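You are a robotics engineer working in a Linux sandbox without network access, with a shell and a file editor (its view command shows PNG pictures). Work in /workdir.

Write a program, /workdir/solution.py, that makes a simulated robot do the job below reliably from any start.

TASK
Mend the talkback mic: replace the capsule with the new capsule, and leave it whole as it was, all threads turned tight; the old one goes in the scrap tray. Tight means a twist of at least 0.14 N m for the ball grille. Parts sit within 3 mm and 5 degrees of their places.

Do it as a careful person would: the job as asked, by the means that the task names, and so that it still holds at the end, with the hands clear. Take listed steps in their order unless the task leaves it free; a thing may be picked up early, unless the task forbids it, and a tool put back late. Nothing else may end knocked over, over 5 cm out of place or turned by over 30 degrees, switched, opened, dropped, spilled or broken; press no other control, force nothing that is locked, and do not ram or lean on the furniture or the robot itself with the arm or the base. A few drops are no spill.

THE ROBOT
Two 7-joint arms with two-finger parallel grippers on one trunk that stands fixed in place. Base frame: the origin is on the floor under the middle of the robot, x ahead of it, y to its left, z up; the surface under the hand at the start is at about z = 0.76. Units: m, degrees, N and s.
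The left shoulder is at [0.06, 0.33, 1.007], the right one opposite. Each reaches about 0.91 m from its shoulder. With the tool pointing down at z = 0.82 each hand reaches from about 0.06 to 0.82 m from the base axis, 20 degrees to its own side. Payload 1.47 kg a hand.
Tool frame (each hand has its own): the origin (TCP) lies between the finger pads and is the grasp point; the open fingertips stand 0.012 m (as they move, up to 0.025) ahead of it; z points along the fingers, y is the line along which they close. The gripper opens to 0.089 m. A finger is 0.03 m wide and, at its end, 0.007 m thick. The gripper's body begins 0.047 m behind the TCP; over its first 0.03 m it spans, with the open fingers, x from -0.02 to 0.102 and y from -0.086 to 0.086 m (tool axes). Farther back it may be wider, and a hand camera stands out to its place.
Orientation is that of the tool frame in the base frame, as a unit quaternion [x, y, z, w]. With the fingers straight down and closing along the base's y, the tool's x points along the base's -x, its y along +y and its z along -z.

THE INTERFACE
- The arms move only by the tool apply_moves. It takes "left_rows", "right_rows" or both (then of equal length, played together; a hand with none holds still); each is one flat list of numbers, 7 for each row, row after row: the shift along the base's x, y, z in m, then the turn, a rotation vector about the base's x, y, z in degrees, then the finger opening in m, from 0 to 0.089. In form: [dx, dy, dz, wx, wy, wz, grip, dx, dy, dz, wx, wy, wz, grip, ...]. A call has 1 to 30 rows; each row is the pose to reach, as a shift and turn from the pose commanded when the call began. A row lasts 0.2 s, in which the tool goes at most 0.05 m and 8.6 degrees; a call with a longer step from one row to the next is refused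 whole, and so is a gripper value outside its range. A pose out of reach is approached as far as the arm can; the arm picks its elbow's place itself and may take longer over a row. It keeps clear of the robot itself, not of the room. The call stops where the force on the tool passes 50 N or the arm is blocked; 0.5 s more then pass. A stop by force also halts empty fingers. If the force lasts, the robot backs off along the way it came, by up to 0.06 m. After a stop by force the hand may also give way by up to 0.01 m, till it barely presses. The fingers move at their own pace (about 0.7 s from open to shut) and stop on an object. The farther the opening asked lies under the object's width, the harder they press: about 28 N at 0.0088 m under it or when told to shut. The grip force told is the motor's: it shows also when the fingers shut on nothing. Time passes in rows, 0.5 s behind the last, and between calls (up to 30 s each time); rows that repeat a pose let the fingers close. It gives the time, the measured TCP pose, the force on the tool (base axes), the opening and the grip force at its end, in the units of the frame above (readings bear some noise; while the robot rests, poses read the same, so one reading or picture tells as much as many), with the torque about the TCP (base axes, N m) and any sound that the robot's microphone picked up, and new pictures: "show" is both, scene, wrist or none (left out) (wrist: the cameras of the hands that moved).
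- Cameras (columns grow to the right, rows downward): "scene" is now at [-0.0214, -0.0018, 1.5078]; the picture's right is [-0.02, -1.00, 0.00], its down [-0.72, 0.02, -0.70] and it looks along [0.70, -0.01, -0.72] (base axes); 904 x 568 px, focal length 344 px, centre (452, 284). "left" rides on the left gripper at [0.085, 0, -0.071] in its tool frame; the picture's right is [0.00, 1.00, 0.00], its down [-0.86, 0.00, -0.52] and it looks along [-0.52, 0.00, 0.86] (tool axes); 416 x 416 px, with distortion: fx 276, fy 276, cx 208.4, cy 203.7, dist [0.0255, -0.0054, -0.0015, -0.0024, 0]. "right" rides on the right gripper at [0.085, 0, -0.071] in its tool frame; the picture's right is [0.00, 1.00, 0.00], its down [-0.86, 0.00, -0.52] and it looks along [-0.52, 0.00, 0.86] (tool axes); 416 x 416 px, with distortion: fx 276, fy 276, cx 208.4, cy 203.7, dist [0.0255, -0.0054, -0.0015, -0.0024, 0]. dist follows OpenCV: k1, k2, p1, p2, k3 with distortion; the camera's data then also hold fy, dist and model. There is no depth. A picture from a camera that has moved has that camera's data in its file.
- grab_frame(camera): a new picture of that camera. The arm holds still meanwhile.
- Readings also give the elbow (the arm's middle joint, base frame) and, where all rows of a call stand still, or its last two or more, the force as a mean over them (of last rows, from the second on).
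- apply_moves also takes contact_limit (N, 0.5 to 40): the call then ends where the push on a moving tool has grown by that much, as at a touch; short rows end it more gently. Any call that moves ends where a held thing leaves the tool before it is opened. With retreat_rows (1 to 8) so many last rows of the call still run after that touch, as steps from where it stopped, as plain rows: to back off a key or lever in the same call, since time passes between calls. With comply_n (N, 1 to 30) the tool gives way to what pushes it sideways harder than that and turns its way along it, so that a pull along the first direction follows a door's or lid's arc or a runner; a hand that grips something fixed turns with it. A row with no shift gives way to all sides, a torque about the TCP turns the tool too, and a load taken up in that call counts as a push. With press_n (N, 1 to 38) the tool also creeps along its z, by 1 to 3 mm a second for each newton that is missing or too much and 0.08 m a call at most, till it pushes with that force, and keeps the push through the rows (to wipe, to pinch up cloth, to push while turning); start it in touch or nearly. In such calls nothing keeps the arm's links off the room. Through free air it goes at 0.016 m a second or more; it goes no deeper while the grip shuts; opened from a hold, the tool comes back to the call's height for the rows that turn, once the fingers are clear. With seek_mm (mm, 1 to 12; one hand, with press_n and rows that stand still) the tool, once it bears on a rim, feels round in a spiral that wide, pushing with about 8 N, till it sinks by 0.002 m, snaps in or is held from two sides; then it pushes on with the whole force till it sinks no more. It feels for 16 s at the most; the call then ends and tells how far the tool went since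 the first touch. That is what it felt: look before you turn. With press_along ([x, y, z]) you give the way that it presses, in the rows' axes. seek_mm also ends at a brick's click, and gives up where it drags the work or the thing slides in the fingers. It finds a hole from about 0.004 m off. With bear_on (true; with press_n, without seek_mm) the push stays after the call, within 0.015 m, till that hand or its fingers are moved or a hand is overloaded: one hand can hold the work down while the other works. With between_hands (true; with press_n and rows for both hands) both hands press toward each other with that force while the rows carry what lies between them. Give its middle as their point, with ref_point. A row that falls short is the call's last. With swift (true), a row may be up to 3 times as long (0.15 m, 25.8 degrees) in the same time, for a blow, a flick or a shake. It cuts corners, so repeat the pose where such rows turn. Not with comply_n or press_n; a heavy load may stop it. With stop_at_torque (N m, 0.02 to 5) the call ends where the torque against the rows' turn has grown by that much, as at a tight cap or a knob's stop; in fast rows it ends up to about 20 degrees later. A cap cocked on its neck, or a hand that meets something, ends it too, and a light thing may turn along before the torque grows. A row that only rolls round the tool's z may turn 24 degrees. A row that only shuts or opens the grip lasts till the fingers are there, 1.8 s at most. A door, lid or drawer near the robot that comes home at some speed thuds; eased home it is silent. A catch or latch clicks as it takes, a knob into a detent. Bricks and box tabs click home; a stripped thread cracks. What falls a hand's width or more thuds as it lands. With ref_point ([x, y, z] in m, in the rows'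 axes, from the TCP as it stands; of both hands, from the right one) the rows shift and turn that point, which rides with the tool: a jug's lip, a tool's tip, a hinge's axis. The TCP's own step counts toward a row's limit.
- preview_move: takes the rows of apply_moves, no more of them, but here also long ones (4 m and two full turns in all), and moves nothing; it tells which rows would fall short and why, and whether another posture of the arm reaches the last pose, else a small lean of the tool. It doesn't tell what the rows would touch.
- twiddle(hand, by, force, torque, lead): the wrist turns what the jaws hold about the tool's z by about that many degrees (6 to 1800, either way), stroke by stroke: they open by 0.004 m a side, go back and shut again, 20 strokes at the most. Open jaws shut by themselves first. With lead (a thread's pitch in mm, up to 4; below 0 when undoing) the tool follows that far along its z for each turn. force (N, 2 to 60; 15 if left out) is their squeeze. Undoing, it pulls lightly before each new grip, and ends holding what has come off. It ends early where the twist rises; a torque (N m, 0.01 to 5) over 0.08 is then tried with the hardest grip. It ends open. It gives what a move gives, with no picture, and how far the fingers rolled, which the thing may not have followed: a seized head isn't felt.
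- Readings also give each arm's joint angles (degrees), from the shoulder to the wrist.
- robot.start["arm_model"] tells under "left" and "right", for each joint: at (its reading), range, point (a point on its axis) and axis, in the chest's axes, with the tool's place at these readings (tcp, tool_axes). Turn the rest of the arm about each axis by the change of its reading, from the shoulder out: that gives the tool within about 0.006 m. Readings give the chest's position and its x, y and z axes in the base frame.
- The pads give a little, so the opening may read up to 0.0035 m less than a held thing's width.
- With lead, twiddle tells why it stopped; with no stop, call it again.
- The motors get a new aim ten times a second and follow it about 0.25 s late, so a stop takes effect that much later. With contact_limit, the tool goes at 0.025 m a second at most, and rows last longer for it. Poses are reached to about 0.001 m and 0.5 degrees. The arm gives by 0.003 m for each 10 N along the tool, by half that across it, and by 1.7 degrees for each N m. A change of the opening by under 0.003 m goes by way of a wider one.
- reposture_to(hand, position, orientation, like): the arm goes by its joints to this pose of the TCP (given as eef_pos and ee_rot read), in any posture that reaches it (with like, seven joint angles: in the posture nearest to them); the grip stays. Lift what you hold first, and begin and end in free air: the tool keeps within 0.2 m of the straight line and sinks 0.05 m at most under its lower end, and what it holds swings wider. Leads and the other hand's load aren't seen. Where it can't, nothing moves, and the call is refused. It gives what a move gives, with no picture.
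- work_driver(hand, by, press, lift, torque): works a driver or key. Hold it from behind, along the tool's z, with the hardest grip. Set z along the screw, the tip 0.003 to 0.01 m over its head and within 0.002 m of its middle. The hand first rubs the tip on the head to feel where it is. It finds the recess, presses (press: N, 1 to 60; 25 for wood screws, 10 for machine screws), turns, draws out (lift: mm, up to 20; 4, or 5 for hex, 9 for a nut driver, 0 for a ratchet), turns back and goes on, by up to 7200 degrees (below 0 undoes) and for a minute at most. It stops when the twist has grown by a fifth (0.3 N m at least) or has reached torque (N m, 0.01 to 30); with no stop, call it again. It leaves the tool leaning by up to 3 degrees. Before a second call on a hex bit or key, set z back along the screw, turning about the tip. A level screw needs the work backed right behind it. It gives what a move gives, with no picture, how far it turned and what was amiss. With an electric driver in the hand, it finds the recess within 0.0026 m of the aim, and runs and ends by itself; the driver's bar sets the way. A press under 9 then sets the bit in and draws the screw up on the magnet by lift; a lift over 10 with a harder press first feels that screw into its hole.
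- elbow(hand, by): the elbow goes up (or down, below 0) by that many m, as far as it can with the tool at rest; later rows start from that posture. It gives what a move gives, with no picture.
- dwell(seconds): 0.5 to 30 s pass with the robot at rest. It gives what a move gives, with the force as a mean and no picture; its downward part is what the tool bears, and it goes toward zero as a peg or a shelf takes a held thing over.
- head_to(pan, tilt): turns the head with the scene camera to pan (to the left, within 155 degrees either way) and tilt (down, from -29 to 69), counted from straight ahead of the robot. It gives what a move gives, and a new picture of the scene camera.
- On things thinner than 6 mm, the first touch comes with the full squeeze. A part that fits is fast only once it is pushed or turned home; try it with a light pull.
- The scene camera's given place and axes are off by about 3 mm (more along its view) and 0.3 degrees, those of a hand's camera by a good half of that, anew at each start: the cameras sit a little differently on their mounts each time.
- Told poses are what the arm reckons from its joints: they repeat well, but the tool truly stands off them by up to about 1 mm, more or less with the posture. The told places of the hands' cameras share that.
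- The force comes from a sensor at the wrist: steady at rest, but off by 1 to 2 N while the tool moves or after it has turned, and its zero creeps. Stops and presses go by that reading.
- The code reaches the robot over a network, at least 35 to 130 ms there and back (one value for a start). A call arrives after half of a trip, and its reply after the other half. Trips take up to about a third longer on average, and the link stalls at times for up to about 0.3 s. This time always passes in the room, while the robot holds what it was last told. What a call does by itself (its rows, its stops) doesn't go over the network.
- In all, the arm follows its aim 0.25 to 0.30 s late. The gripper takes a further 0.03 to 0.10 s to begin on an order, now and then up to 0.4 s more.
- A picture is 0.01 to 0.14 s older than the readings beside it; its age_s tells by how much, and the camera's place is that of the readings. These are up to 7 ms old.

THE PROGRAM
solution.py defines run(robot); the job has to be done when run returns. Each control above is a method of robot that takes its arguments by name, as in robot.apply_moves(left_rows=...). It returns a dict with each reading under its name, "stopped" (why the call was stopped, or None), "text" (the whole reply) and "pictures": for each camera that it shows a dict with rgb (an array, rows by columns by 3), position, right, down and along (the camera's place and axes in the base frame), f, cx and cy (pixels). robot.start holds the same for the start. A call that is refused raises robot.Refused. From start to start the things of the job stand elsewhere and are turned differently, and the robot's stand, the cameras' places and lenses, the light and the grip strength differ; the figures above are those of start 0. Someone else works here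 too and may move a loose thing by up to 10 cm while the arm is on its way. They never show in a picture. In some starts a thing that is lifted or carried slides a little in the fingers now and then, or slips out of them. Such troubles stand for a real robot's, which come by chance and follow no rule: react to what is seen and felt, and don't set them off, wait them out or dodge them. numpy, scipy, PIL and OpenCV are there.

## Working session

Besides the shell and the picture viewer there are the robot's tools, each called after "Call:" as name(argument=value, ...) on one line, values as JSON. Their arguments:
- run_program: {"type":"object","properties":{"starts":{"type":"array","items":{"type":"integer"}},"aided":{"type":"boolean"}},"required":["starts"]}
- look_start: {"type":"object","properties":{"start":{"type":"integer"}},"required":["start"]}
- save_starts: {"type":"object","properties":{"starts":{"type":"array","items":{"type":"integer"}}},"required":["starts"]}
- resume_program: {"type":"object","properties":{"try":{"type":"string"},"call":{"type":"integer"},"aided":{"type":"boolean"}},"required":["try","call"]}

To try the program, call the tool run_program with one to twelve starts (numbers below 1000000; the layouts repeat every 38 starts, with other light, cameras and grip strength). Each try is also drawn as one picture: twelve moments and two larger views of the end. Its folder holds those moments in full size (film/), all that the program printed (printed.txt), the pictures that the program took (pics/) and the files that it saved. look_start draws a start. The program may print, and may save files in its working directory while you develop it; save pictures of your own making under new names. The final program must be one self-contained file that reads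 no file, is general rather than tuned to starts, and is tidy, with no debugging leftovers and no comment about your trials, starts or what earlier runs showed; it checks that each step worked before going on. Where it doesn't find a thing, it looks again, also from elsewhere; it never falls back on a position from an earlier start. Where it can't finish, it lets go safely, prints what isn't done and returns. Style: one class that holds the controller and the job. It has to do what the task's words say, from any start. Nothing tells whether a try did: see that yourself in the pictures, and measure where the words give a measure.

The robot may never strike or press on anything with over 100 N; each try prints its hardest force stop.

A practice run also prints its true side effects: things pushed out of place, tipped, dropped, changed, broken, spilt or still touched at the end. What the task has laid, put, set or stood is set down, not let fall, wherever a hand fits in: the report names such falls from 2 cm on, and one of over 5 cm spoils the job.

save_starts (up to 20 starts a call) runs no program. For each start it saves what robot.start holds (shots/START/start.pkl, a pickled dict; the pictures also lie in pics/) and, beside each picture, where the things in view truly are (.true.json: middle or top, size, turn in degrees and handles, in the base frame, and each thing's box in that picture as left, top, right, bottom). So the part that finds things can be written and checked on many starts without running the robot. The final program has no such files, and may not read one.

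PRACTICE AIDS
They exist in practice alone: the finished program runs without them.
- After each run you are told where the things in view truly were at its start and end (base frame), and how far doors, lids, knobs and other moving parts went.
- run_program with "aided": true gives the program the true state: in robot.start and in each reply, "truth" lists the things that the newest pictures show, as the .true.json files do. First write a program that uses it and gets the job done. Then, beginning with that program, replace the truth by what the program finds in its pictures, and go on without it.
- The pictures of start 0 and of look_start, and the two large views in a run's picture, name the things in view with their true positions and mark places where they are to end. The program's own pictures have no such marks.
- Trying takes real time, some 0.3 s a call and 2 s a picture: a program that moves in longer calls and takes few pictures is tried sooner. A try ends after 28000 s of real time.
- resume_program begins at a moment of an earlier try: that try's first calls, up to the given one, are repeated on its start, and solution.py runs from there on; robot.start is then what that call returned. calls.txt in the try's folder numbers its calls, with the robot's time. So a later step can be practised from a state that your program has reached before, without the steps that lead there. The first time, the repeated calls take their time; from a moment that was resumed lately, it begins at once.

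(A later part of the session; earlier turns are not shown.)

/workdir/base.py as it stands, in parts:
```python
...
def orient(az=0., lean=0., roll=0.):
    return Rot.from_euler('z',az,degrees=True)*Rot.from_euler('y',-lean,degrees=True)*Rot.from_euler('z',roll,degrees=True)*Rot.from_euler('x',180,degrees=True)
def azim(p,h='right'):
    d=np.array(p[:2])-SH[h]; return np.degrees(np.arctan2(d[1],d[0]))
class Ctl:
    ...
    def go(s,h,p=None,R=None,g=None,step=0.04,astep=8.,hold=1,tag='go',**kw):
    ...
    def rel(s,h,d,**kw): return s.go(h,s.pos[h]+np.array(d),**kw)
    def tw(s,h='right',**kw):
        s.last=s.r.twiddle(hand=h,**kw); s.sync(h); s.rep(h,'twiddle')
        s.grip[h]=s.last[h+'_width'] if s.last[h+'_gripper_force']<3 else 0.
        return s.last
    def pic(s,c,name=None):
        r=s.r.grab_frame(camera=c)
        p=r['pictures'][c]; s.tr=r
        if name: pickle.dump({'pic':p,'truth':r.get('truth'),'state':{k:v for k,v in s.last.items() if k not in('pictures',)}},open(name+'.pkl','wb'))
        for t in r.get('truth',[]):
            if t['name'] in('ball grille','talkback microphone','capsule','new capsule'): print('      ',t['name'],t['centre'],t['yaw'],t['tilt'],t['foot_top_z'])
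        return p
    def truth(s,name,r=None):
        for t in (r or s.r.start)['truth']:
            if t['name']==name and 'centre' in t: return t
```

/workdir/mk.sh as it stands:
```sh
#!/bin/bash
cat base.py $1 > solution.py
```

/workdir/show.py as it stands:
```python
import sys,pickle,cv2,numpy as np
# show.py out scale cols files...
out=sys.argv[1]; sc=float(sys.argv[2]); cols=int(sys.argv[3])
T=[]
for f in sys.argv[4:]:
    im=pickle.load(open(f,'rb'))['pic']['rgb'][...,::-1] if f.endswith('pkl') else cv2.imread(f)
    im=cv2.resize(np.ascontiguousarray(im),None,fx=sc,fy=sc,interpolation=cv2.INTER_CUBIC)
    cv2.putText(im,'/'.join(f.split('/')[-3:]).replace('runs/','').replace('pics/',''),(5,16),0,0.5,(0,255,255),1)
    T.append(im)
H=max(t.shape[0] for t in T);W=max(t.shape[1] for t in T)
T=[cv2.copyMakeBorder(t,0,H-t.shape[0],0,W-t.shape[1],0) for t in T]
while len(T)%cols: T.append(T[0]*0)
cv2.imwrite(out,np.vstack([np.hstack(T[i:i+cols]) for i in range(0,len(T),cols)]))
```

Call:
resume_program(try="runs/008_start8", call=37, aided=true)

```text
start 8: the program ran to its end; ended at 198 s after 35 calls; force stops 0; side effects: none; picture: runs/011_start8/film.png
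truly, at the start (base frame, m): new capsule middle [0.571, -0.319, 0.775], turned 138.0 degrees; ball grille middle [0.635, -0.18, 0.874], turned -90.0 degrees; scrap tray top [0.625, 0.045, 0.764], turned -88.0 degrees; talkback microphone middle [0.635, -0.18, 0.808], turned -90.0 degrees
truly, at the end (base frame, m): new capsule middle [0.571, -0.319, 0.775], turned 138.0 degrees; ball grille middle [0.412, -0.16, 0.786], turned -83.0 degrees; capsule middle [0.635, -0.18, 0.863], turned -89.0 degrees; scrap tray top [0.625, 0.045, 0.764], turned -88.0 degrees; talkback microphone middle [0.635, -0.18, 0.808], turned -89.0 degrees; capsule holder middle [0.625, -0.065, 0.766], turned -90.0 degrees; pedal circuit board middle [0.815, -0.05, 0.77], turned -86.0 degrees; scrap tray middle [0.625, 0.045, 0.772], turned -88.0 degrees; block battery middle [0.885, -0.175, 0.784], turned -55.0 degrees; rechargeable cell middle [0.85, -0.298, 0.771], turned -90.0 degrees; cell tray middle [0.85, -0.298, 0.766], turned -90.0 degrees; rechargeable cell middle [0.85, -0.326, 0.771], turned -90.0 degrees; cordless soldering iron middle [0.995, -0.115, 0.832], turned -90.0 degrees; open pedal shell middle [0.79, 0.095, 0.778], turned -114.0 degrees; heat knob middle [0.94, -0.015, 0.822], turned to 0.0 degrees (shut 0.0, open 270.0); soldering station switch middle [0.959, -0.055, 0.815], turned to -12.0 degrees (shut -12.0, open 12.0)
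truly, parts that move: heat knob turns from 0 (shut) to 270 (open) degrees: 0 at the start, 0 to 0 on the way, 0 at the end; soldering station switch turns from -12 (shut) to 12 (open) degrees: -12 at the start, -12 to -12 on the way, -12 at the end; tool drawer slides from 0 (shut) to 320 (open) mm: 0 at the start, 0 to 0 on the way, 0 at the end
7.8 J [6, 28, 11, 93, -6, 59, 4] ['the right tool went since the first touch: [-0.0017, -0.0024, -0.0089]', 'heard: snap', 'stopped in row 5 (right hand): it sank and bears again, or is held from two sides; the commanded pose is now the measured one']
       new capsule [0.571, -0.319, 0.775] 138.0 0 [0.76, 0.791]
       ball grille [0.485, -0.151, 0.786] -83.0 0 [0.76, 0.812]
       capsule [0.635, -0.18, 0.863] -89.0 0 [0.847, 0.878]
       talkback microphone [0.635, -0.18, 0.808] -89.0 0 [0.76, 0.856]
pull r t 173.0 p [0.634, -0.1794, 0.9017] F [0.1, -0.1, -0.4] T [0.02, 0.02, 0.0] w 0.0255 g 27.7 J [6, 27, 11, 92, -6, 61, 4] ['heard: pop']
go r t 175.7 p [0.6343, -0.1794, 0.894] F [-4.7, -1.3, 6.7] T [-0.03, 0.14, 0.0] w 0.0255 g 27.8 J [6, 28, 11, 92, -6, 61, 4] 
go r t 177.1 p [0.6338, -0.1796, 0.8879] F [-2.8, -0.38, 0.85] T [-0.04, 0.02, -0.02] w 0.0255 g 28.3 J [6, 28, 10, 92, -6, 60, 4] ['heard: snap']
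go r t 178.5 p [0.6338, -0.1796, 0.8879] F [-3.73, -0.53, 2.84] T [-0.06, 0.07, -0.02] w 0.0255 g 27.7 J [6, 28, 10, 92, -6, 60, 4] 
go r t 179.9 p [0.6338, -0.1796, 0.8879] F [-4.56, -0.72, 4.27] T [-0.05, 0.07, -0.02] w 0.0255 g 28.0 J [6, 28, 10, 92, -6, 60, 4] 
go r t 181.2 p [0.6338, -0.1796, 0.8879] F [-5.35, -0.98, 5.79] T [-0.07, 0.1, -0.02] w 0.0255 g 27.7 J [6, 28, 11, 92, -6, 60, 4] 
go r t 182.6 p [0.6339, -0.1796, 0.8879] F [-6.12, -1.22, 7.22] T [-0.05, 0.19, -0.02] w 0.0255 g 27.6 J [6, 28, 11, 92, -6, 60, 4] 
go r t 184.0 p [0.6339, -0.1796, 0.8879] F [-6.89, -1.49, 8.65] T [-0.05, 0.15, -0.02] w 0.0255 g 28.0 J [6, 28, 11, 92, -6, 60, 4] 
go r t 185.4 p [0.6339, -0.1796, 0.8879] F [-7.74, -1.73, 10.35] T [-0.04, 0.19, -0.02] w 0.0255 g 28.0 J [6, 28, 11, 92, -6, 60, 4] 
go r t 186.8 p [0.634, -0.1796, 0.8879] F [-8.53, -2.03, 11.76] T [-0.04, 0.22, -0.02] w 0.0255 g 27.6 J [6, 28, 11, 92, -6, 60, 4] 
       new capsule [0.571, -0.319, 0.775] 138.0 0 [0.76, 0.791]
       ball grille [0.485, -0.151, 0.786] -83.0 0 [0.76, 0.812]
       capsule [0.635, -0.18, 0.863] -89.0 0 [0.847, 0.878]
       talkback microphone [0.635, -0.18, 0.808] -89.0 0 [0.76, 0.856]
go r t 195.2 p [0.4851, -0.1499, 0.792] F [0.3, -0.03, -0.34] T [0.0, 0.08, 0.0] w 0.0 g 22.9 J [9, 16, 14, 130, -6, 35, 5] 
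       new capsule [0.571, -0.319, 0.775] 138.0 0 [0.76, 0.791]
       ball grille [0.412, -0.16, 0.786] -83.0 0 [0.76, 0.812]
       capsule [0.635, -0.18, 0.863] -89.0 0 [0.847, 0.878]
       talkback microphone [0.635, -0.18, 0.808] -89.0 0 [0.76, 0.856]
```

```bash
cd /workdir; D=$(ls -d runs/* | tail -1); echo $D; cat $D/printed.txt | grep -v "new caps" | cut -c1-420 | head -24; cat $D/calls.txt | tail -1
```

```text
runs/011_start8
touch [0.001, 0] r t 148.8 p [0.6358, -0.1792, 0.8966] F [-0.9, -0.1, 0.0] T [0.01, 0.01, 0.01] w 0.0255 g 27.9 J [6, 28, 11, 91, -6, 61, 4] ["stopped in row 3 (right hand): the force on the tool changed by as much as was asked; the commanded pose now lies on the row's line, as far along as the tool got"]
seek r t 151.7 p [0.6338, -0.1796, 0.8884] F [-3.14, -0.66, 6.53] T [0.01, 0.07, -0.02] w 0.0255 g 28.1 J [6, 28, 11, 93, -6, 60, 4] ['the right tool went since the first touch: [-0.0021, -0.0004, -0.0081]', 'heard: snap', 'stopped in row 5 (right hand): it sank and bears again, or is held from two sides; the commanded pose is now the measured one']
       ball grille [0.485, -0.151, 0.786] -83.0 0 [0.76, 0.812]
       capsule [0.635, -0.18, 0.863] -89.0 0 [0.847, 0.878]
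       talkback microphone [0.635, -0.18, 0.808] -89.0 0 [0.76, 0.856]
pull r t 154.1 p [0.6342, -0.1798, 0.9023] F [0.2, 0.0, -0.3] T [-0.01, 0.04, 0.0] w 0.0255 g 28.1 J [6, 27, 11, 92, -6, 61, 4] ['heard: pop']
touch [0.002, 0] r t 156.3 p [0.6367, -0.1797, 0.8972] F [0.3, 0.0, 0.7] T [0.0, 0.04, 0.0] w 0.0255 g 27.4 J [6, 28, 11, 91, -6, 61, 4] ["stopped in row 3 (right hand): the force on the tool changed by as much as was asked; the commanded pose now lies on the row's line, as far along as the tool got"]
seek r t 162.0 p [0.6337, -0.1795, 0.8881] F [-0.54, -0.83, 6.86] T [0.05, -0.02, -0.01] w 0.0255 g 27.4 J [6, 28, 11, 93, -6, 59, 4] ['the right tool went since the first touch: [-0.0035, 0.0, -0.009]', 'heard: snap', 'stopped in row 5 (right hand): it sank and bears again, or is held from two sides; the commanded pose is now the measured one']
       ball grille [0.485, -0.151, 0.786] -83.0 0 [0.76, 0.812]
       capsule [0.635, -0.18, 0.863] -89.0 0 [0.847, 0.878]
       talkback microphone [0.635, -0.18, 0.808] -89.0 0 [0.76, 0.856]
pull r t 164.5 p [0.6339, -0.1792, 0.902] F [-0.1, 0.1, -0.4] T [-0.02, -0.02, 0.0] w 0.0255 g 28.4 J [6, 27, 11, 92, -6, 61, 4] ['heard: pop']
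touch [0, 0.003] r t 166.8 p [0.6349, -0.1775, 0.8968] F [0.1, -0.2, 0.3] T [0.03, 0.01, 0.0] w 0.0255 g 27.9 J [6, 28, 11, 92, -6, 61, 4] ["stopped in row 3 (right hand): the force on the tool changed by as much as was asked; the commanded pose now lies on the row's line, as far along as the tool got"]
seek r t 170.5 p [0.6336, -0.1797, 0.8878] F [-1.25, -0.68, 6.49] T [0.02, -0.02, -0.01] w 0.0255 g 27.8 J [6, 28, 11, 93, -6, 59, 4] ['the right tool went since the first touch: [-0.0017, -0.0024, -0.0089]', 'heard: snap', 'stopped in row 5 (right hand): it sank and bears again, or is held from two sides; the commanded pose is now the measured one']
       ball grille [0.485, -0.151, 0.786] -83.0 0 [0.76, 0.812]
       capsule [0.635, -0.18, 0.863] -89.0 0 [0.847, 0.878]
       talkback microphone [0.635, -0.18, 0.808] -89.0 0 [0.76, 0.856]
pull r t 173.0 p [0.634, -0.1794, 0.9017] F [0.1, -0.1, -0.4] T [0.02, 0.02, 0.0] w 0.0255 g 27.7 J [6, 27, 11, 92, -6, 61, 4] ['heard: pop']
go r t 175.7 p [0.6343, -0.1794, 0.894] F [-4.7, -1.3, 6.7] T [-0.03, 0.14, 0.0] w 0.0255 g 27.8 J [6, 28, 11, 92, -6, 61, 4] 
go r t 177.1 p [0.6338, -0.1796, 0.8879] F [-2.8, -0.38, 0.85] T [-0.04, 0.02, -0.02] w 0.0255 g 28.3 J [6, 28, 10, 92, -6, 60, 4] ['heard: snap']
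go r t 178.5 p [0.6338, -0.1796, 0.8879] F [-3.73, -0.53, 2.84] T [-0.06, 0.07, -0.02] w 0.0255 g 27.7 J [6, 28, 10, 92, -6, 60, 4] 
go r t 179.9 p [0.6338, -0.1796, 0.8879] F [-4.56, -0.72, 4.27] T [-0.05, 0.07, -0.02] w 0.0255 g 28.0 J [6, 28, 10, 92, -6, 60, 4] 
go r t 181.2 p [0.6338, -0.1796, 0.8879] F [-5.35, -0.98, 5.79] T [-0.07, 0.1, -0.02] w 0.0255 g 27.7 J [6, 28, 11, 92, -6, 60, 4] 
go r t 182.6 p [0.6339, -0.1796, 0.8879] F [-6.12, -1.22, 7.22] T [-0.05, 0.19, -0.02] w 0.0255 g 27.6 J [6, 28, 11, 92, -6, 60, 4] 
72 198.4 s grab_frame
```

```bash
cd /workdir; cat > e9.py <<'E'
def run(robot):
    c=Ctl(robot); R='right'
    m=np.array([0.6343,-0.18,0.874]); az=azim(m); spot=np.array([0.412,-0.160])
    c.go(R,[*spot,0.93],orient(azim(spot)),g=0.075,tag='')
    c.go(R,[*spot,0.792],step=0.02,tag=''); c.go(R,g=0.); c.pic(R,'a')
    c.go(R,[*spot,0.925],tag='')
    c.go(R,[*m[:2],0.925],orient(az,0,80),tag=''); c.pic(R,'b')
    c.go(R,[*m[:2],0.87],step=0.002,contact_limit=4); c.pic(R,'c')
    for i in range(3):
        r=c.tw(by=720,force=20,torque=0.2,lead=1.0); c.pic(R)
        if r['stopped']: break
E
./mk.sh e9.py
```

```text
(no output)
```

Call:
resume_program(try="runs/011_start8", call=72, aided=true)

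```text
start 8: the program ran to its end; ended at 292 s after 13 calls; force stops 0; side effects: none; picture: runs/012_start8/film.png
truly, at the start (base frame, m): new capsule middle [0.571, -0.319, 0.775], turned 138.0 degrees; ball grille middle [0.635, -0.18, 0.874], turned -90.0 degrees; scrap tray top [0.625, 0.045, 0.764], turned -88.0 degrees; talkback microphone middle [0.635, -0.18, 0.808], turned -90.0 degrees
truly, at the end (base frame, m): new capsule middle [0.571, -0.319, 0.775], turned 138.0 degrees; ball grille middle [0.635, -0.179, 0.874], turned -14.0 degrees; scrap tray top [0.625, 0.045, 0.764], turned -88.0 degrees; talkback microphone middle [0.635, -0.179, 0.808], turned -96.0 degrees; capsule holder middle [0.625, -0.065, 0.766], turned -90.0 degrees; pedal circuit board middle [0.815, -0.05, 0.77], turned -86.0 degrees; scrap tray middle [0.625, 0.045, 0.772], turned -88.0 degrees; block battery middle [0.885, -0.175, 0.784], turned -55.0 degrees; cell tray middle [0.85, -0.298, 0.766], turned -90.0 degrees; rechargeable cell middle [0.85, -0.326, 0.771], turned -90.0 degrees; open pedal shell middle [0.79, 0.095, 0.778], turned -114.0 degrees; cordless soldering iron middle [0.995, -0.115, 0.832], turned -90.0 degrees; heat knob middle [0.94, -0.015, 0.822], turned to 0.0 degrees (shut 0.0, open 270.0); soldering station switch middle [0.959, -0.055, 0.815], turned to -12.0 degrees (shut -12.0, open 12.0); tool drawer middle [0.48, 0.035, 0.623], slid to 0.0 (shut 0.0, open 0.32); soldering station middle [0.98, -0.06, 0.797], turned -90.0 degrees
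truly, parts that move: heat knob turns from 0 (shut) to 270 (open) degrees: 0 at the start, 0 to 0 on the way, 0 at the end; soldering station switch turns from -12 (shut) to 12 (open) degrees: -12 at the start, -12 to -12 on the way, -12 at the end; tool drawer slides from 0 (shut) to 320 (open) mm: 0 at the start, 0 to 0 on the way, 0 at the end
go r t 204.2 p [0.4123, -0.1599, 0.7915] F [0.22, 0.01, -0.03] T [0.02, 0.05, 0.0] w 0.0513 g 28.2 J [9, 5, 16, 145, -3, 30, 2] 
       new capsule [0.571, -0.319, 0.775] 138.0 0 [0.76, 0.791]
       ball grille [0.412, -0.16, 0.786] -83.0 0 [0.76, 0.812]
       capsule [0.635, -0.18, 0.863] -89.0 0 [0.847, 0.878]
       talkback microphone [0.635, -0.18, 0.808] -89.0 0 [0.76, 0.856]
       new capsule [0.571, -0.319, 0.775] 138.0 0 [0.76, 0.791]
       ball grille [0.634, -0.179, 0.919] -14.0 0 [0.893, 0.945]
       capsule [0.635, -0.18, 0.863] -89.0 0 [0.847, 0.878]
       talkback microphone [0.635, -0.18, 0.808] -89.0 0 [0.76, 0.856]
go r t 214.0 p [0.6348, -0.1798, 0.883] F [0.0, -0.3, 0.5] T [0.06, -0.06, -0.01] w 0.0508 g 27.2 J [4, 29, 13, 93, -7, 59, -75] ["stopped in row 25 (right hand): the force on the tool changed by as much as was asked; the commanded pose now lies on the row's line, as far along as the tool got"]
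       new capsule [0.571, -0.319, 0.775] 138.0 0 [0.76, 0.791]
       ball grille [0.634, -0.18, 0.877] -13.0 0 [0.851, 0.903]
       capsule [0.634, -0.18, 0.863] -89.0 0 [0.847, 0.878]
       talkback microphone [0.634, -0.18, 0.808] -89.0 0 [0.76, 0.856]
twiddle r t 256.5 p [0.6349, -0.1783, 0.8832] F [0.19, -0.05, 0.19] T [0.01, 0.05, 0.0] w 0.0757 g 0.1 J [25, 29, -13, 93, 7, 59, 96] ['fingers rolled: 720.0', 'strokes: 5']
       new capsule [0.571, -0.319, 0.775] 138.0 0 [0.76, 0.791]
       ball grille [0.634, -0.18, 0.875] -12.0 0 [0.849, 0.901]
       capsule [0.634, -0.18, 0.863] -89.0 0 [0.847, 0.878]
       talkback microphone [0.634, -0.18, 0.808] -90.0 0 [0.76, 0.856]
twiddle r t 292.3 p [0.6354, -0.1784, 0.8833] F [0.35, 0.67, 0.42] T [-0.04, 0.08, 0.0] w 0.0748 g 0.0 J [16, 28, -2, 93, 2, 59, 41] ['fingers rolled: 339.0', 'strokes: 4', 'stopped: the twist at the wrist rose to the torque asked for']
       new capsule [0.571, -0.319, 0.775] 138.0 0 [0.76, 0.791]
       ball grille [0.635, -0.179, 0.874] -14.0 0 [0.848, 0.9]
       capsule [0.635, -0.179, 0.863] -95.0 0 [0.847, 0.878]
       talkback microphone [0.635, -0.179, 0.808] -96.0 0 [0.76, 0.856]
```

```bash
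cd /workdir; D=$(ls -d runs/* | tail -1); echo $D; cat $D/printed.txt | grep -v "new caps" | cut -c1-420 | head -12; cat $D/calls.txt | tail -14 | tr '\n' ';'
```

```text
runs/012_start8
go r t 204.2 p [0.4123, -0.1599, 0.7915] F [0.22, 0.01, -0.03] T [0.02, 0.05, 0.0] w 0.0513 g 28.2 J [9, 5, 16, 145, -3, 30, 2] 
       ball grille [0.412, -0.16, 0.786] -83.0 0 [0.76, 0.812]
       capsule [0.635, -0.18, 0.863] -89.0 0 [0.847, 0.878]
       talkback microphone [0.635, -0.18, 0.808] -89.0 0 [0.76, 0.856]
       ball grille [0.634, -0.179, 0.919] -14.0 0 [0.893, 0.945]
       capsule [0.635, -0.18, 0.863] -89.0 0 [0.847, 0.878]
       talkback microphone [0.635, -0.18, 0.808] -89.0 0 [0.76, 0.856]
go r t 214.0 p [0.6348, -0.1798, 0.883] F [0.0, -0.3, 0.5] T [0.06, -0.06, -0.01] w 0.0508 g 27.2 J [4, 29, 13, 93, -7, 59, -75] ["stopped in row 25 (right hand): the force on the tool changed by as much as was asked; the commanded pose now lies on the row's line, as far along as the tool got"]
       ball grille [0.634, -0.18, 0.877] -13.0 0 [0.851, 0.903]
       capsule [0.634, -0.18, 0.863] -89.0 0 [0.847, 0.878]
       talkback microphone [0.634, -0.18, 0.808] -89.0 0 [0.76, 0.856]
twiddle r t 256.5 p [0.6349, -0.1783, 0.8832] F [0.19, -0.05, 0.19] T [0.01, 0.05, 0.0] w 0.0757 g 0.1 J [25, 29, -13, 93, 7, 59, 96] ['fingers rolled: 720.0', 'strokes: 5']
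72 198.4 s grab_frame;73 200.4 s apply_moves;74 202.5 s apply_moves;75 204.2 s apply_moves;76 204.3 s grab_frame;77 205.9 s apply_moves;78 208.4 s apply_moves;79 208.5 s grab_frame;80 214.0 s apply_moves;81 214.0 s grab_frame;82 256.5 s twiddle;83 256.6 s grab_frame;84 292.3 s twiddle;85 292.4 s grab_frame;
```

```bash
cd /workdir; cat > e10.py <<'E'
def run(robot):
    c=Ctl(robot); R='right'
    c.go(R,g=0.,hold=3)
    def step(a,n,tag,**kw):
        out=[]
        for i in range(n):
            c.go(R,R=Rot.from_euler('z',-a,degrees=True)*c.rot[R],hold=3,tag='',**kw)
            l=c.last
            out.append((round(l['right_joint angles'][6]),l['right_torque'][2],round(l['right_wrist_force'][2]),[x for x in l['text'].split('\n') if 'heard' in x] or ''))
        print(tag,' '.join('%s:%s(%s)%s'%o for o in out)); c.pic(R)
    step(-3,12,'undo')
    step(3,20,'tighten')
    c.rel(R,[0,0,-0.004],tag='press')
    step(3,12,'tighten pressed')
    c.rel(R,[0,0,-0.004],tag='press')
    step(3,12,'tighten pressed')
E
./mk.sh e10.py
```

```text
(no output)
```

Call:
resume_program(try="runs/012_start8", call=85, aided=true)

```text
start 8: the program ran to its end; ended at 300 s after 63 calls; force stops 0; side effects: none; picture: runs/013_start8/film.png
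truly, at the start (base frame, m): new capsule middle [0.571, -0.319, 0.775], turned 138.0 degrees; ball grille middle [0.635, -0.18, 0.874], turned -90.0 degrees; scrap tray top [0.625, 0.045, 0.764], turned -88.0 degrees; talkback microphone middle [0.635, -0.18, 0.808], turned -90.0 degrees
truly, at the end (base frame, m): new capsule middle [0.571, -0.319, 0.775], turned 138.0 degrees; ball grille middle [0.558, -0.109, 0.786], turned -11.0 degrees; capsule middle [0.635, -0.18, 0.863], turned -89.0 degrees; scrap tray top [0.625, 0.045, 0.764], turned -88.0 degrees; talkback microphone middle [0.635, -0.18, 0.808], turned -89.0 degrees; capsule holder middle [0.625, -0.065, 0.766], turned -90.0 degrees; scrap tray middle [0.625, 0.045, 0.772], turned -88.0 degrees; pedal circuit board middle [0.815, -0.05, 0.77], turned -86.0 degrees; cell tray middle [0.85, -0.298, 0.766], turned -90.0 degrees; block battery middle [0.885, -0.175, 0.784], turned -55.0 degrees; tool drawer middle [0.48, 0.035, 0.623], slid to 0.0 (shut 0.0, open 0.32); open pedal shell middle [0.79, 0.095, 0.778], turned -114.0 degrees; cordless soldering iron middle [0.995, -0.115, 0.832], turned -90.0 degrees; heat knob middle [0.94, -0.015, 0.822], turned to 0.0 degrees (shut 0.0, open 270.0); soldering station switch middle [0.959, -0.055, 0.815], turned to -12.0 degrees (shut -12.0, open 12.0); soldering station middle [0.98, -0.06, 0.797], turned -90.0 degrees
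truly, parts that move: heat knob turns from 0 (shut) to 270 (open) degrees: 0 at the start, 0 to 0 on the way, 0 at the end; soldering station switch turns from -12 (shut) to 12 (open) degrees: -12 at the start, -12 to -12 on the way, -12 at the end; tool drawer slides from 0 (shut) to 320 (open) mm: 0 at the start, 0 to 0 on the way, 0 at the end
go r t 220.2 p [0.5728, -0.1739, 0.869] F [-0.05, 0.08, 0.04] T [0.02, -0.02, 0.0] w 0.0 g 22.9 J [6, 19, 12, 110, -5, 52, -55] 
undo -58:0.0(0) -61:0.0(0) -64:0.0(0) -67:0.0(0) -70:0.0(0) -73:0.0(0) -76:0.0(0) -79:0.0(0) -81:0.0(0) -84:0.01(0) -87:0.0(0) -90:0.0(-1)
       new capsule [0.571, -0.319, 0.775] 138.0 0 [0.76, 0.791]
       ball grille [0.558, -0.109, 0.786] -11.0 180 [0.76, 0.812]
       capsule [0.635, -0.18, 0.863] -89.0 0 [0.847, 0.878]
       talkback microphone [0.635, -0.18, 0.808] -89.0 0 [0.76, 0.856]
tighten -87:0.0(0) -84:0.0(0) -81:0.0(0) -78:0.0(0) -76:0.0(0) -73:0.0(0) -70:0.0(0) -67:0.0(0) -64:0.0(0) -61:0.0(0) -58:0.0(0) -56:0.01(0) -53:0.0(0) -50:0.0(0) -47:0.0(0) -44:0.0(0) -41:0.0(0) -38:0.0(0) -36:0.0(0) -33:0.0(0)
       new capsule [0.571, -0.319, 0.775] 138.0 0 [0.76, 0.791]
       ball grille [0.558, -0.109, 0.786] -11.0 180 [0.76, 0.812]
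       capsule [0.635, -0.18, 0.863] -89.0 0 [0.847, 0.878]
       talkback microphone [0.635, -0.18, 0.808] -89.0 0 [0.76, 0.856]
press r t 265.4 p [0.573, -0.1743, 0.8647] F [-0.5, -0.4, 0.4] T [0.07, -0.07, 0.01] w 0.0 g 23.1 J [9, 19, 9, 110, -3, 51, -33] 
tighten pressed -30:0.0(0) -27:0.0(0) -24:0.0(0) -21:0.0(1) -18:0.01(0) -15:0.0(0) -12:0.01(1) -9:0.0(0) -6:0.0(1) -3:0.01(0) 0:0.0(0) 2:0.01(0)
       new capsule [0.571, -0.319, 0.775] 138.0 0 [0.76, 0.791]
       ball grille [0.558, -0.109, 0.786] -11.0 180 [0.76, 0.812]
       capsule [0.635, -0.18, 0.863] -89.0 0 [0.847, 0.878]
       talkback microphone [0.635, -0.18, 0.808] -89.0 0 [0.76, 0.856]
press r t 283.1 p [0.5722, -0.1736, 0.8607] F [0.1, 0.4, 0.6] T [-0.05, 0.02, 0.01] w 0.0 g 22.8 J [13, 19, 4, 110, -2, 50, 2] 
tighten pressed 5:0.01(0) 8:0.01(1) 11:0.01(0) 14:0.0(0) 17:0.0(0) 19:0.01(0) 22:0.01(0) 25:0.0(0) 28:0.0(0) 31:0.0(1) 34:0.01(0) 36:0.01(0)
       new capsule [0.571, -0.319, 0.775] 138.0 0 [0.76, 0.791]
       ball grille [0.558, -0.109, 0.786] -11.0 180 [0.76, 0.812]
       capsule [0.635, -0.18, 0.863] -89.0 0 [0.847, 0.878]
       talkback microphone [0.635, -0.18, 0.808] -89.0 0 [0.76, 0.856]
```

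```bash
cd /workdir; D=runs/013_start8; sed -n 66,90p $D/calls.txt | tr '\n' ';'; ls $D $D/film; ls $D/pics | tr '\n' ' '; python3 show.py v/a.png 1.2 3 $(ls $D/pics/*right.png | head -3) $(ls $D/film/*.png | tail -1)
```

```text
66 189.8 s apply_moves;67 191.4 s apply_moves;68 193.6 s apply_moves;69 195.2 s apply_moves;70 196.7 s apply_moves;71 198.3 s apply_moves;72 198.4 s grab_frame;73 200.4 s apply_moves;74 202.5 s apply_moves;75 204.2 s apply_moves;76 204.3 s grab_frame;77 205.9 s apply_moves;78 208.0 s apply_moves;79 208.1 s grab_frame;80 214.4 s apply_moves;81 214.5 s grab_frame;82 216.6 s twiddle;83 216.7 s grab_frame;84 218.7 s twiddle;85 218.8 s grab_frame;86 220.2 s apply_moves;87 221.6 s apply_moves;88 222.9 s apply_moves;89 224.3 s apply_moves;90 225.7 s apply_moves;runs/013_start8:
calls.txt
film
film.png
pics
printed.txt
solution.py

runs/013_start8/film:
00_198s.png
01_214s.png
02_214s.png
03_227s.png
04_240s.png
05_253s.png
06_253s.png
07_267s.png
08_282s.png
09_298s.png
10_298s.png
11_300s.png
106_right.json 106_right.png 121_right.json 121_right.png 144_right.json 144_right.png 160_right.json 160_right.png 175_right.json 175_right.png 
```

View /workdir/runs/013_start8/film.png

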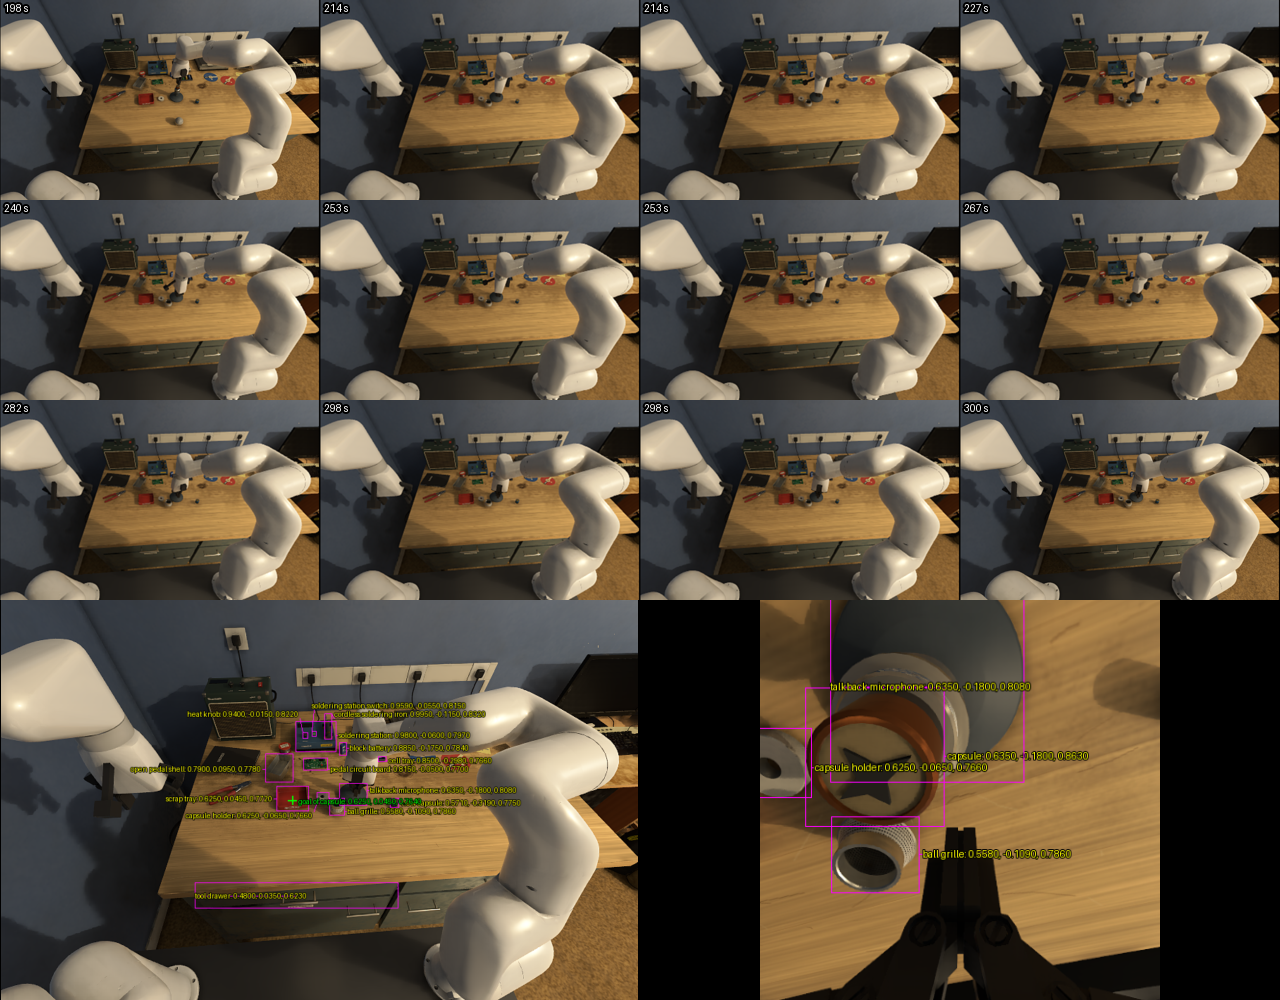

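```bash
cd /workdir; cat > e10.py <<'E'
def run(robot):
    c=Ctl(robot); R='right'
    m=np.array(c.truth('ball grille')['centre']); az=azim(m)
    c.go('left',[0.35,0.3,1.1],tag='')
    c.go(R,[m[0]-0.05,m[1],1.0],orient(-180-80),tag='')
    c.go(R,[m[0],m[1],0.94],orient(az,0,30),tag='')
    c.go(R,[m[0],m[1],0.880],step=0.02,tag='')
    c.go(R,g=0.,hold=3)
    def step(a,n,tag,**kw):
        out=[]
        for i in range(n):
            c.go(R,R=Rot.from_euler('z',-a,degrees=True)*c.rot[R],hold=3,tag='',**kw)
            l=c.last
            out.append((round(l['right_joint angles'][6]),l['right_torque'][2],round(l['right_wrist_force'][2]),[x for x in l['text'].split('\n') if 'heard' in x] or ''))
        print(tag,' '.join('%s:%s(%s)%s'%o for o in out))
        print([(t['name'],t['centre'],t['yaw']) for t in robot.grab_frame(camera=R)['truth'] if t['name'] in ('ball grille','talkback microphone')])
    step(-3,14,'undo')
    step(3,22,'tighten')
    c.rel(R,[0,0,-0.004],tag='press')
    step(3,12,'tighten pressed')
    c.rel(R,[0,0,-0.004],tag='press')
    step(3,12,'tighten pressed')
    c.rel(R,[0,0,-0.006],tag='press')
    step(3,12,'tighten pressed')
    step(-3,24,'undo')
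E
./mk.sh e10.py
```

```text
(no output)
```

Call:
run_program(starts=[3], aided=true)

```text
start 3: the program ran to its end; ended at 144 s after 110 calls; force stops 0; side effects: grille is still touched; picture: runs/014_start3/film.png
truly, at the start (base frame, m): new capsule middle [0.696, -0.123, 0.775], turned 35.0 degrees; ball grille middle [0.585, -0.08, 0.874], turned -90.0 degrees; scrap tray top [0.575, 0.145, 0.764], turned -88.0 degrees; talkback microphone middle [0.585, -0.08, 0.808], turned -90.0 degrees; scrap tray middle [0.575, 0.145, 0.772], turned -88.0 degrees; capsule holder middle [0.575, 0.035, 0.766], turned -90.0 degrees
truly, at the end (base frame, m): new capsule middle [0.696, -0.123, 0.775], turned 35.0 degrees; ball grille middle [0.578, -0.074, 0.875], turned -79.0 degrees; scrap tray top [0.575, 0.145, 0.764], turned -88.0 degrees; talkback microphone middle [0.578, -0.073, 0.808], turned -144.0 degrees; capsule holder middle [0.575, 0.035, 0.766], turned -90.0 degrees; scrap tray middle [0.575, 0.145, 0.772], turned -88.0 degrees; pedal circuit board middle [0.765, 0.05, 0.77], turned -86.0 degrees; block battery middle [0.835, -0.075, 0.784], turned -55.0 degrees; cell tray middle [0.8, -0.198, 0.766], turned -90.0 degrees; rechargeable cell middle [0.8, -0.226, 0.771], turned -90.0 degrees; open pedal shell middle [0.74, 0.195, 0.778], turned -114.0 degrees; cordless soldering iron middle [0.945, -0.015, 0.832], turned -90.0 degrees; heat knob middle [0.89, 0.085, 0.822], turned to 0.0 degrees (shut 0.0, open 270.0); soldering station switch middle [0.909, 0.045, 0.815], turned to -12.0 degrees (shut -12.0, open 12.0); tool drawer middle [0.43, 0.135, 0.623], slid to 0.0 (shut 0.0, open 0.32); soldering station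 middle [0.93, 0.04, 0.797], turned -90.0 degrees
truly, parts that move: heat knob turns from 0 (shut) to 270 (open) degrees: 0 at the start, 0 to 0 on the way, 0 at the end; left spring contact slides from 0 (shut) to 5 (open) mm: -0 at the start, -0 to -0 on the way, -0 at the end; soldering station switch turns from -12 (shut) to 12 (open) degrees: -12 at the start, -12 to -12 on the way, -12 at the end; tool drawer slides from 0 (shut) to 320 (open) mm: 0 at the start, 0 to 0 on the way, 0 at the end
go r t 9.6 p [0.5853, -0.0806, 0.8803] F [5.26, 0.71, 1.36] T [-0.3, 0.78, 0.01] w 0.0521 g 27.7 J [68, 39, -55, 95, 34, 65, -51] 
undo -54:-0.24(2) -56:-0.25(1) -59:-0.22(2) -62:-0.04(1) -64:-0.2(1) -67:-0.15(1) -70:-0.13(1) -72:-0.11(1) -76:-0.09(1) -79:-0.06(1) -81:-0.05(1) -84:-0.05(1) -87:-0.05(1) -89:-0.05(1)
[('ball grille', [0.585, -0.078, 0.874], -48.0), ('talkback microphone', [0.585, -0.078, 0.808], -86.0)]
tighten -87:0.0(1) -84:0.0(1) -81:0.02(1) -79:0.02(1) -76:0.04(1) -74:0.07(1) -71:0.09(1) -68:-0.05(1) -65:0.08(1) -62:0.11(1) -60:0.16(1) -57:0.17(1) -55:0.17(1) -52:0.16(2) -49:0.12(1) -46:0.08(1) -44:0.13(1) -41:0.2(2) -38:0.26(1) -35:0.19(1) -32:0.27(1) -30:0.29(1)
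[('ball grille', [0.583, -0.081, 0.874], -103.0), ('talkback microphone', [0.583, -0.081, 0.808], -103.0)]
press r t 59.7 p [0.5851, -0.0798, 0.8802] F [2.2, 1.6, 8.2] T [-0.4, 0.92, 0.28] w 0.0505 g 24.1 J [70, 41, -58, 95, 37, 66, -30] 
tighten pressed -27:0.48(8) -25:0.43(8) -22:0.5(8) -19:0.38(7) -16:0.42(7) -14:0.39(5) -11:0.38(6) -8:0.4(6) -5:0.46(6) -2:0.35(5) 0:0.3(4) 4:0.2(4)
[('ball grille', [0.582, -0.08, 0.874], -119.0), ('talkback microphone', [0.582, -0.08, 0.808], -119.0)]
press r t 77.1 p [0.5855, -0.0808, 0.8765] F [3.7, 1.4, 10.7] T [-0.39, 0.96, 0.07] w 0.0521 g 28.0 J [74, 46, -64, 94, 44, 68, 4] 
tighten pressed 6:0.1(9) 9:0.01(8) 11:0.3(7) 14:0.5(7) 17:0.48(7) 20:0.42(7) 23:0.39(6) 26:0.38(7) 28:0.38(6) 31:0.36(5) 34:0.39(5) 37:0.44(5)
[('ball grille', [0.582, -0.077, 0.874], -138.0), ('talkback microphone', [0.582, -0.077, 0.808], -138.0)]
press r t 94.5 p [0.5851, -0.0804, 0.8728] F [0.9, 0.9, 14.2] T [-0.29, 0.93, 0.29] w 0.0515 g 26.4 J [76, 49, -68, 94, 48, 70, 37] 
tighten pressed 40:0.35(12) 42:0.34(10) 45:0.33(9) 48:0.23(9) 51:0.2(7) 54:0.06(7) 56:0.13(5) 59:0.24(6) 62:0.29(6) 64:0.38(5) 67:0.4(5) 70:0.4(4)
[('ball grille', [0.583, -0.073, 0.874], -150.0), ('talkback microphone', [0.583, -0.073, 0.808], -150.0)]
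undo 68:-0.23(4) 66:-0.26(5) 63:-0.26(5) 60:-0.21(3) 57:-0.19(4) 54:-0.17(4) 52:-0.15(4) 49:-0.11(4) 46:-0.11(4) 43:-0.08(3) 40:-0.07(3) 37:-0.08(4) 34:-0.07(4) 32:-0.06(4) 29:-0.06(4) 26:-0.06(4) 24:-0.1(4) 21:-0.07(4) 18:-0.08(3) 15:-0.06(4) 12:-0.08(5) 9:-0.08(5) 6:-0.11(4) 4:-0.09(5)
[('ball grille', [0.578, -0.074, 0.875], -79.0), ('talkback microphone', [0.578, -0.073, 0.808], -144.0)]
```

```bash
cd /workdir; cat > e11.py <<'E'
def run(robot):
    c=Ctl(robot); R='right'
    g=np.array([0.4853,-0.150,0.786]); az=azim(g)
    def tr(tag):
        r=robot.grab_frame(camera=R)
        print(tag,[(t['name'],t['centre'],t['yaw'],t['tilt'],t['foot_top_z']) for t in r['truth'] if t['name'] in ('ball grille',)])
        return np.array(c.truth('ball grille',r)['centre'])
    g=tr('start')
    # side pictures of the upright grille
    c.go(R,g=0.085,tag='')
    c.go(R,g+[0,0,0.09],orient(az+90,0,0),tag='')
    c.go(R,g+[0,0,0.09],orient(az+90,25,0),tag='')
    O=orient(az+90,25,0); z=O.apply([0,0,1]); g=tr('a')
    c.go(R,g-z*0.06,O,tag='');g=tr('a'); c.go(R,g-z*0.06,O,tag='');  c.pic(R,'a')
    O=orient(az+90,60,0); z=O.apply([0,0,1])
    c.go(R,g-z*0.06,O); c.pic(R,'b')
    c.go(R,g-z*0.008,step=0.01,contact_limit=5); c.go(R,g=0.); c.pic(R,'c')
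    c.rel(R,[0,0,0.03],tag='')
    O=orient(az+90,-25,0); z=O.apply([0,0,1])
    c.go(R,g+[0,0,0.04]-z*0.008,O); c.pic(R,'d')
    c.rel(R,[0,0,-0.05],step=0.003,contact_limit=4); tr('down')
    c.go(R,g=0.085); tr('open')
    c.go(R,c.pos[R]-z*0.06); tr('away'); c.pic(R,'e')
    robot.dwell(seconds=5); tr('later')
    c.go(R,g+[0,0,0.08],orient(az)); c.pic(R,'f')
E
./mk.sh e11.py; sed -i 's/^        for t in r.get(.truth.,\[\]):/        for t in (r.get("truth",[]) if not name else []):/' base.py; ./mk.sh e11.py
```

```text
(no output)
```

Call:
resume_program(try="runs/008_start8", call=18, aided=true)

```text
start 8: the program ran to its end; ended at 156 s after 28 calls; force stops 0; side effects: none; picture: runs/015_start8/film.png
truly, at the start (base frame, m): new capsule middle [0.571, -0.319, 0.775], turned 138.0 degrees; ball grille middle [0.635, -0.18, 0.874], turned -90.0 degrees; scrap tray top [0.625, 0.045, 0.764], turned -88.0 degrees; talkback microphone middle [0.635, -0.18, 0.808], turned -90.0 degrees
truly, at the end (base frame, m): new capsule middle [0.571, -0.319, 0.775], turned 138.0 degrees; ball grille middle [0.467, -0.11, 0.786], turned 128.0 degrees; scrap tray top [0.625, 0.045, 0.764], turned -88.0 degrees; talkback microphone middle [0.635, -0.18, 0.808], turned -90.0 degrees; capsule holder middle [0.625, -0.065, 0.766], turned -90.0 degrees; scrap tray middle [0.625, 0.045, 0.772], turned -88.0 degrees; tool drawer middle [0.48, 0.035, 0.623], slid to 0.0 (shut 0.0, open 0.32); pedal circuit board middle [0.815, -0.05, 0.77], turned -86.0 degrees; open pedal shell middle [0.79, 0.095, 0.778], turned -114.0 degrees; block battery middle [0.885, -0.175, 0.784], turned -55.0 degrees
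truly, parts that move: heat knob turns from 0 (shut) to 270 (open) degrees: 0 at the start, 0 to 0 on the way, 0 at the end; soldering station switch turns from -12 (shut) to 12 (open) degrees: -12 at the start, -12 to -12 on the way, -12 at the end; tool drawer slides from 0 (shut) to 320 (open) mm: 0 at the start, 0 to 0 on the way, 0 at the end
start [('ball grille', [0.485, -0.151, 0.786], -82.0, 0, [0.76, 0.812])]
a [('ball grille', [0.485, -0.151, 0.786], -82.0, 0, [0.76, 0.812])]
a [('ball grille', [0.485, -0.151, 0.786], -82.0, 0, [0.76, 0.812])]
go r t 132.8 p [0.5059, -0.1987, 0.8164] F [-1.0, -3.8, -0.2] T [0.31, -0.07, -0.34] w 0.0856 g 0.1 J [-24, 36, 20, 108, 41, 75, -142] 
go r t 135.7 p [0.4881, -0.157, 0.7896] F [0.0, -0.4, 0.2] T [0.01, -0.01, -0.02] w 0.0853 g 0.1 J [-21, 38, 22, 113, 44, 68, -143] 
go r t 137.1 p [0.4881, -0.1567, 0.7897] F [-0.11, -0.08, 0.23] T [-0.01, -0.01, -0.02] w 0.0505 g 27.8 J [-21, 37, 22, 113, 44, 68, -143] 
go r t 141.1 p [0.4844, -0.1477, 0.8331] F [1.2, 4.3, -1.6] T [-0.68, 0.13, -0.13] w 0.0505 g 27.8 J [20, 14, 13, 125, -36, 52, -55] 
go r t 144.8 p [0.4844, -0.1477, 0.7942] F [0.0, 0.1, 0.4] T [0.0, 0.02, 0.0] w 0.0505 g 27.9 J [21, 19, 12, 125, -40, 48, -50] ["stopped in row 15 (right hand): the force on the tool changed by as much as was asked; the commanded pose now lies on the row's line, as far along as the tool got"]
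down [('ball grille', [0.484, -0.151, 0.786], -139.0, 85, [0.751, 0.82])]
go r t 146.2 p [0.4844, -0.1477, 0.7943] F [0.02, 0.09, 0.04] T [-0.01, 0.03, -0.01] w 0.0847 g 0.1 J [21, 19, 12, 125, -40, 48, -50] 
open [('ball grille', [0.468, -0.112, 0.787], 128.0, 175, [0.758, 0.816])]
go r t 147.5 p [0.4736, -0.1235, 0.8489] F [-0.3, 0.3, -0.1] T [-0.06, -0.03, 0.0] w 0.0847 g 0.0 J [22, 13, 15, 123, -34, 56, -54] 
away [('ball grille', [0.467, -0.11, 0.786], 128.0, 180, [0.76, 0.812])]
later [('ball grille', [0.467, -0.11, 0.786], 128.0, 180, [0.76, 0.812])]
go r t 156.4 p [0.4842, -0.1508, 0.8662] F [-0.7, -0.1, 0.8] T [0.03, -0.07, -0.02] w 0.0847 g 0.1 J [15, 6, 8, 128, -1, 46, 1]
```

```bash
cd /workdir; D=$(ls -d runs/* | tail -1); echo $D; python3 show.py v/a.png 1.2 3 $D/*.pkl
```

```text
runs/015_start8
```

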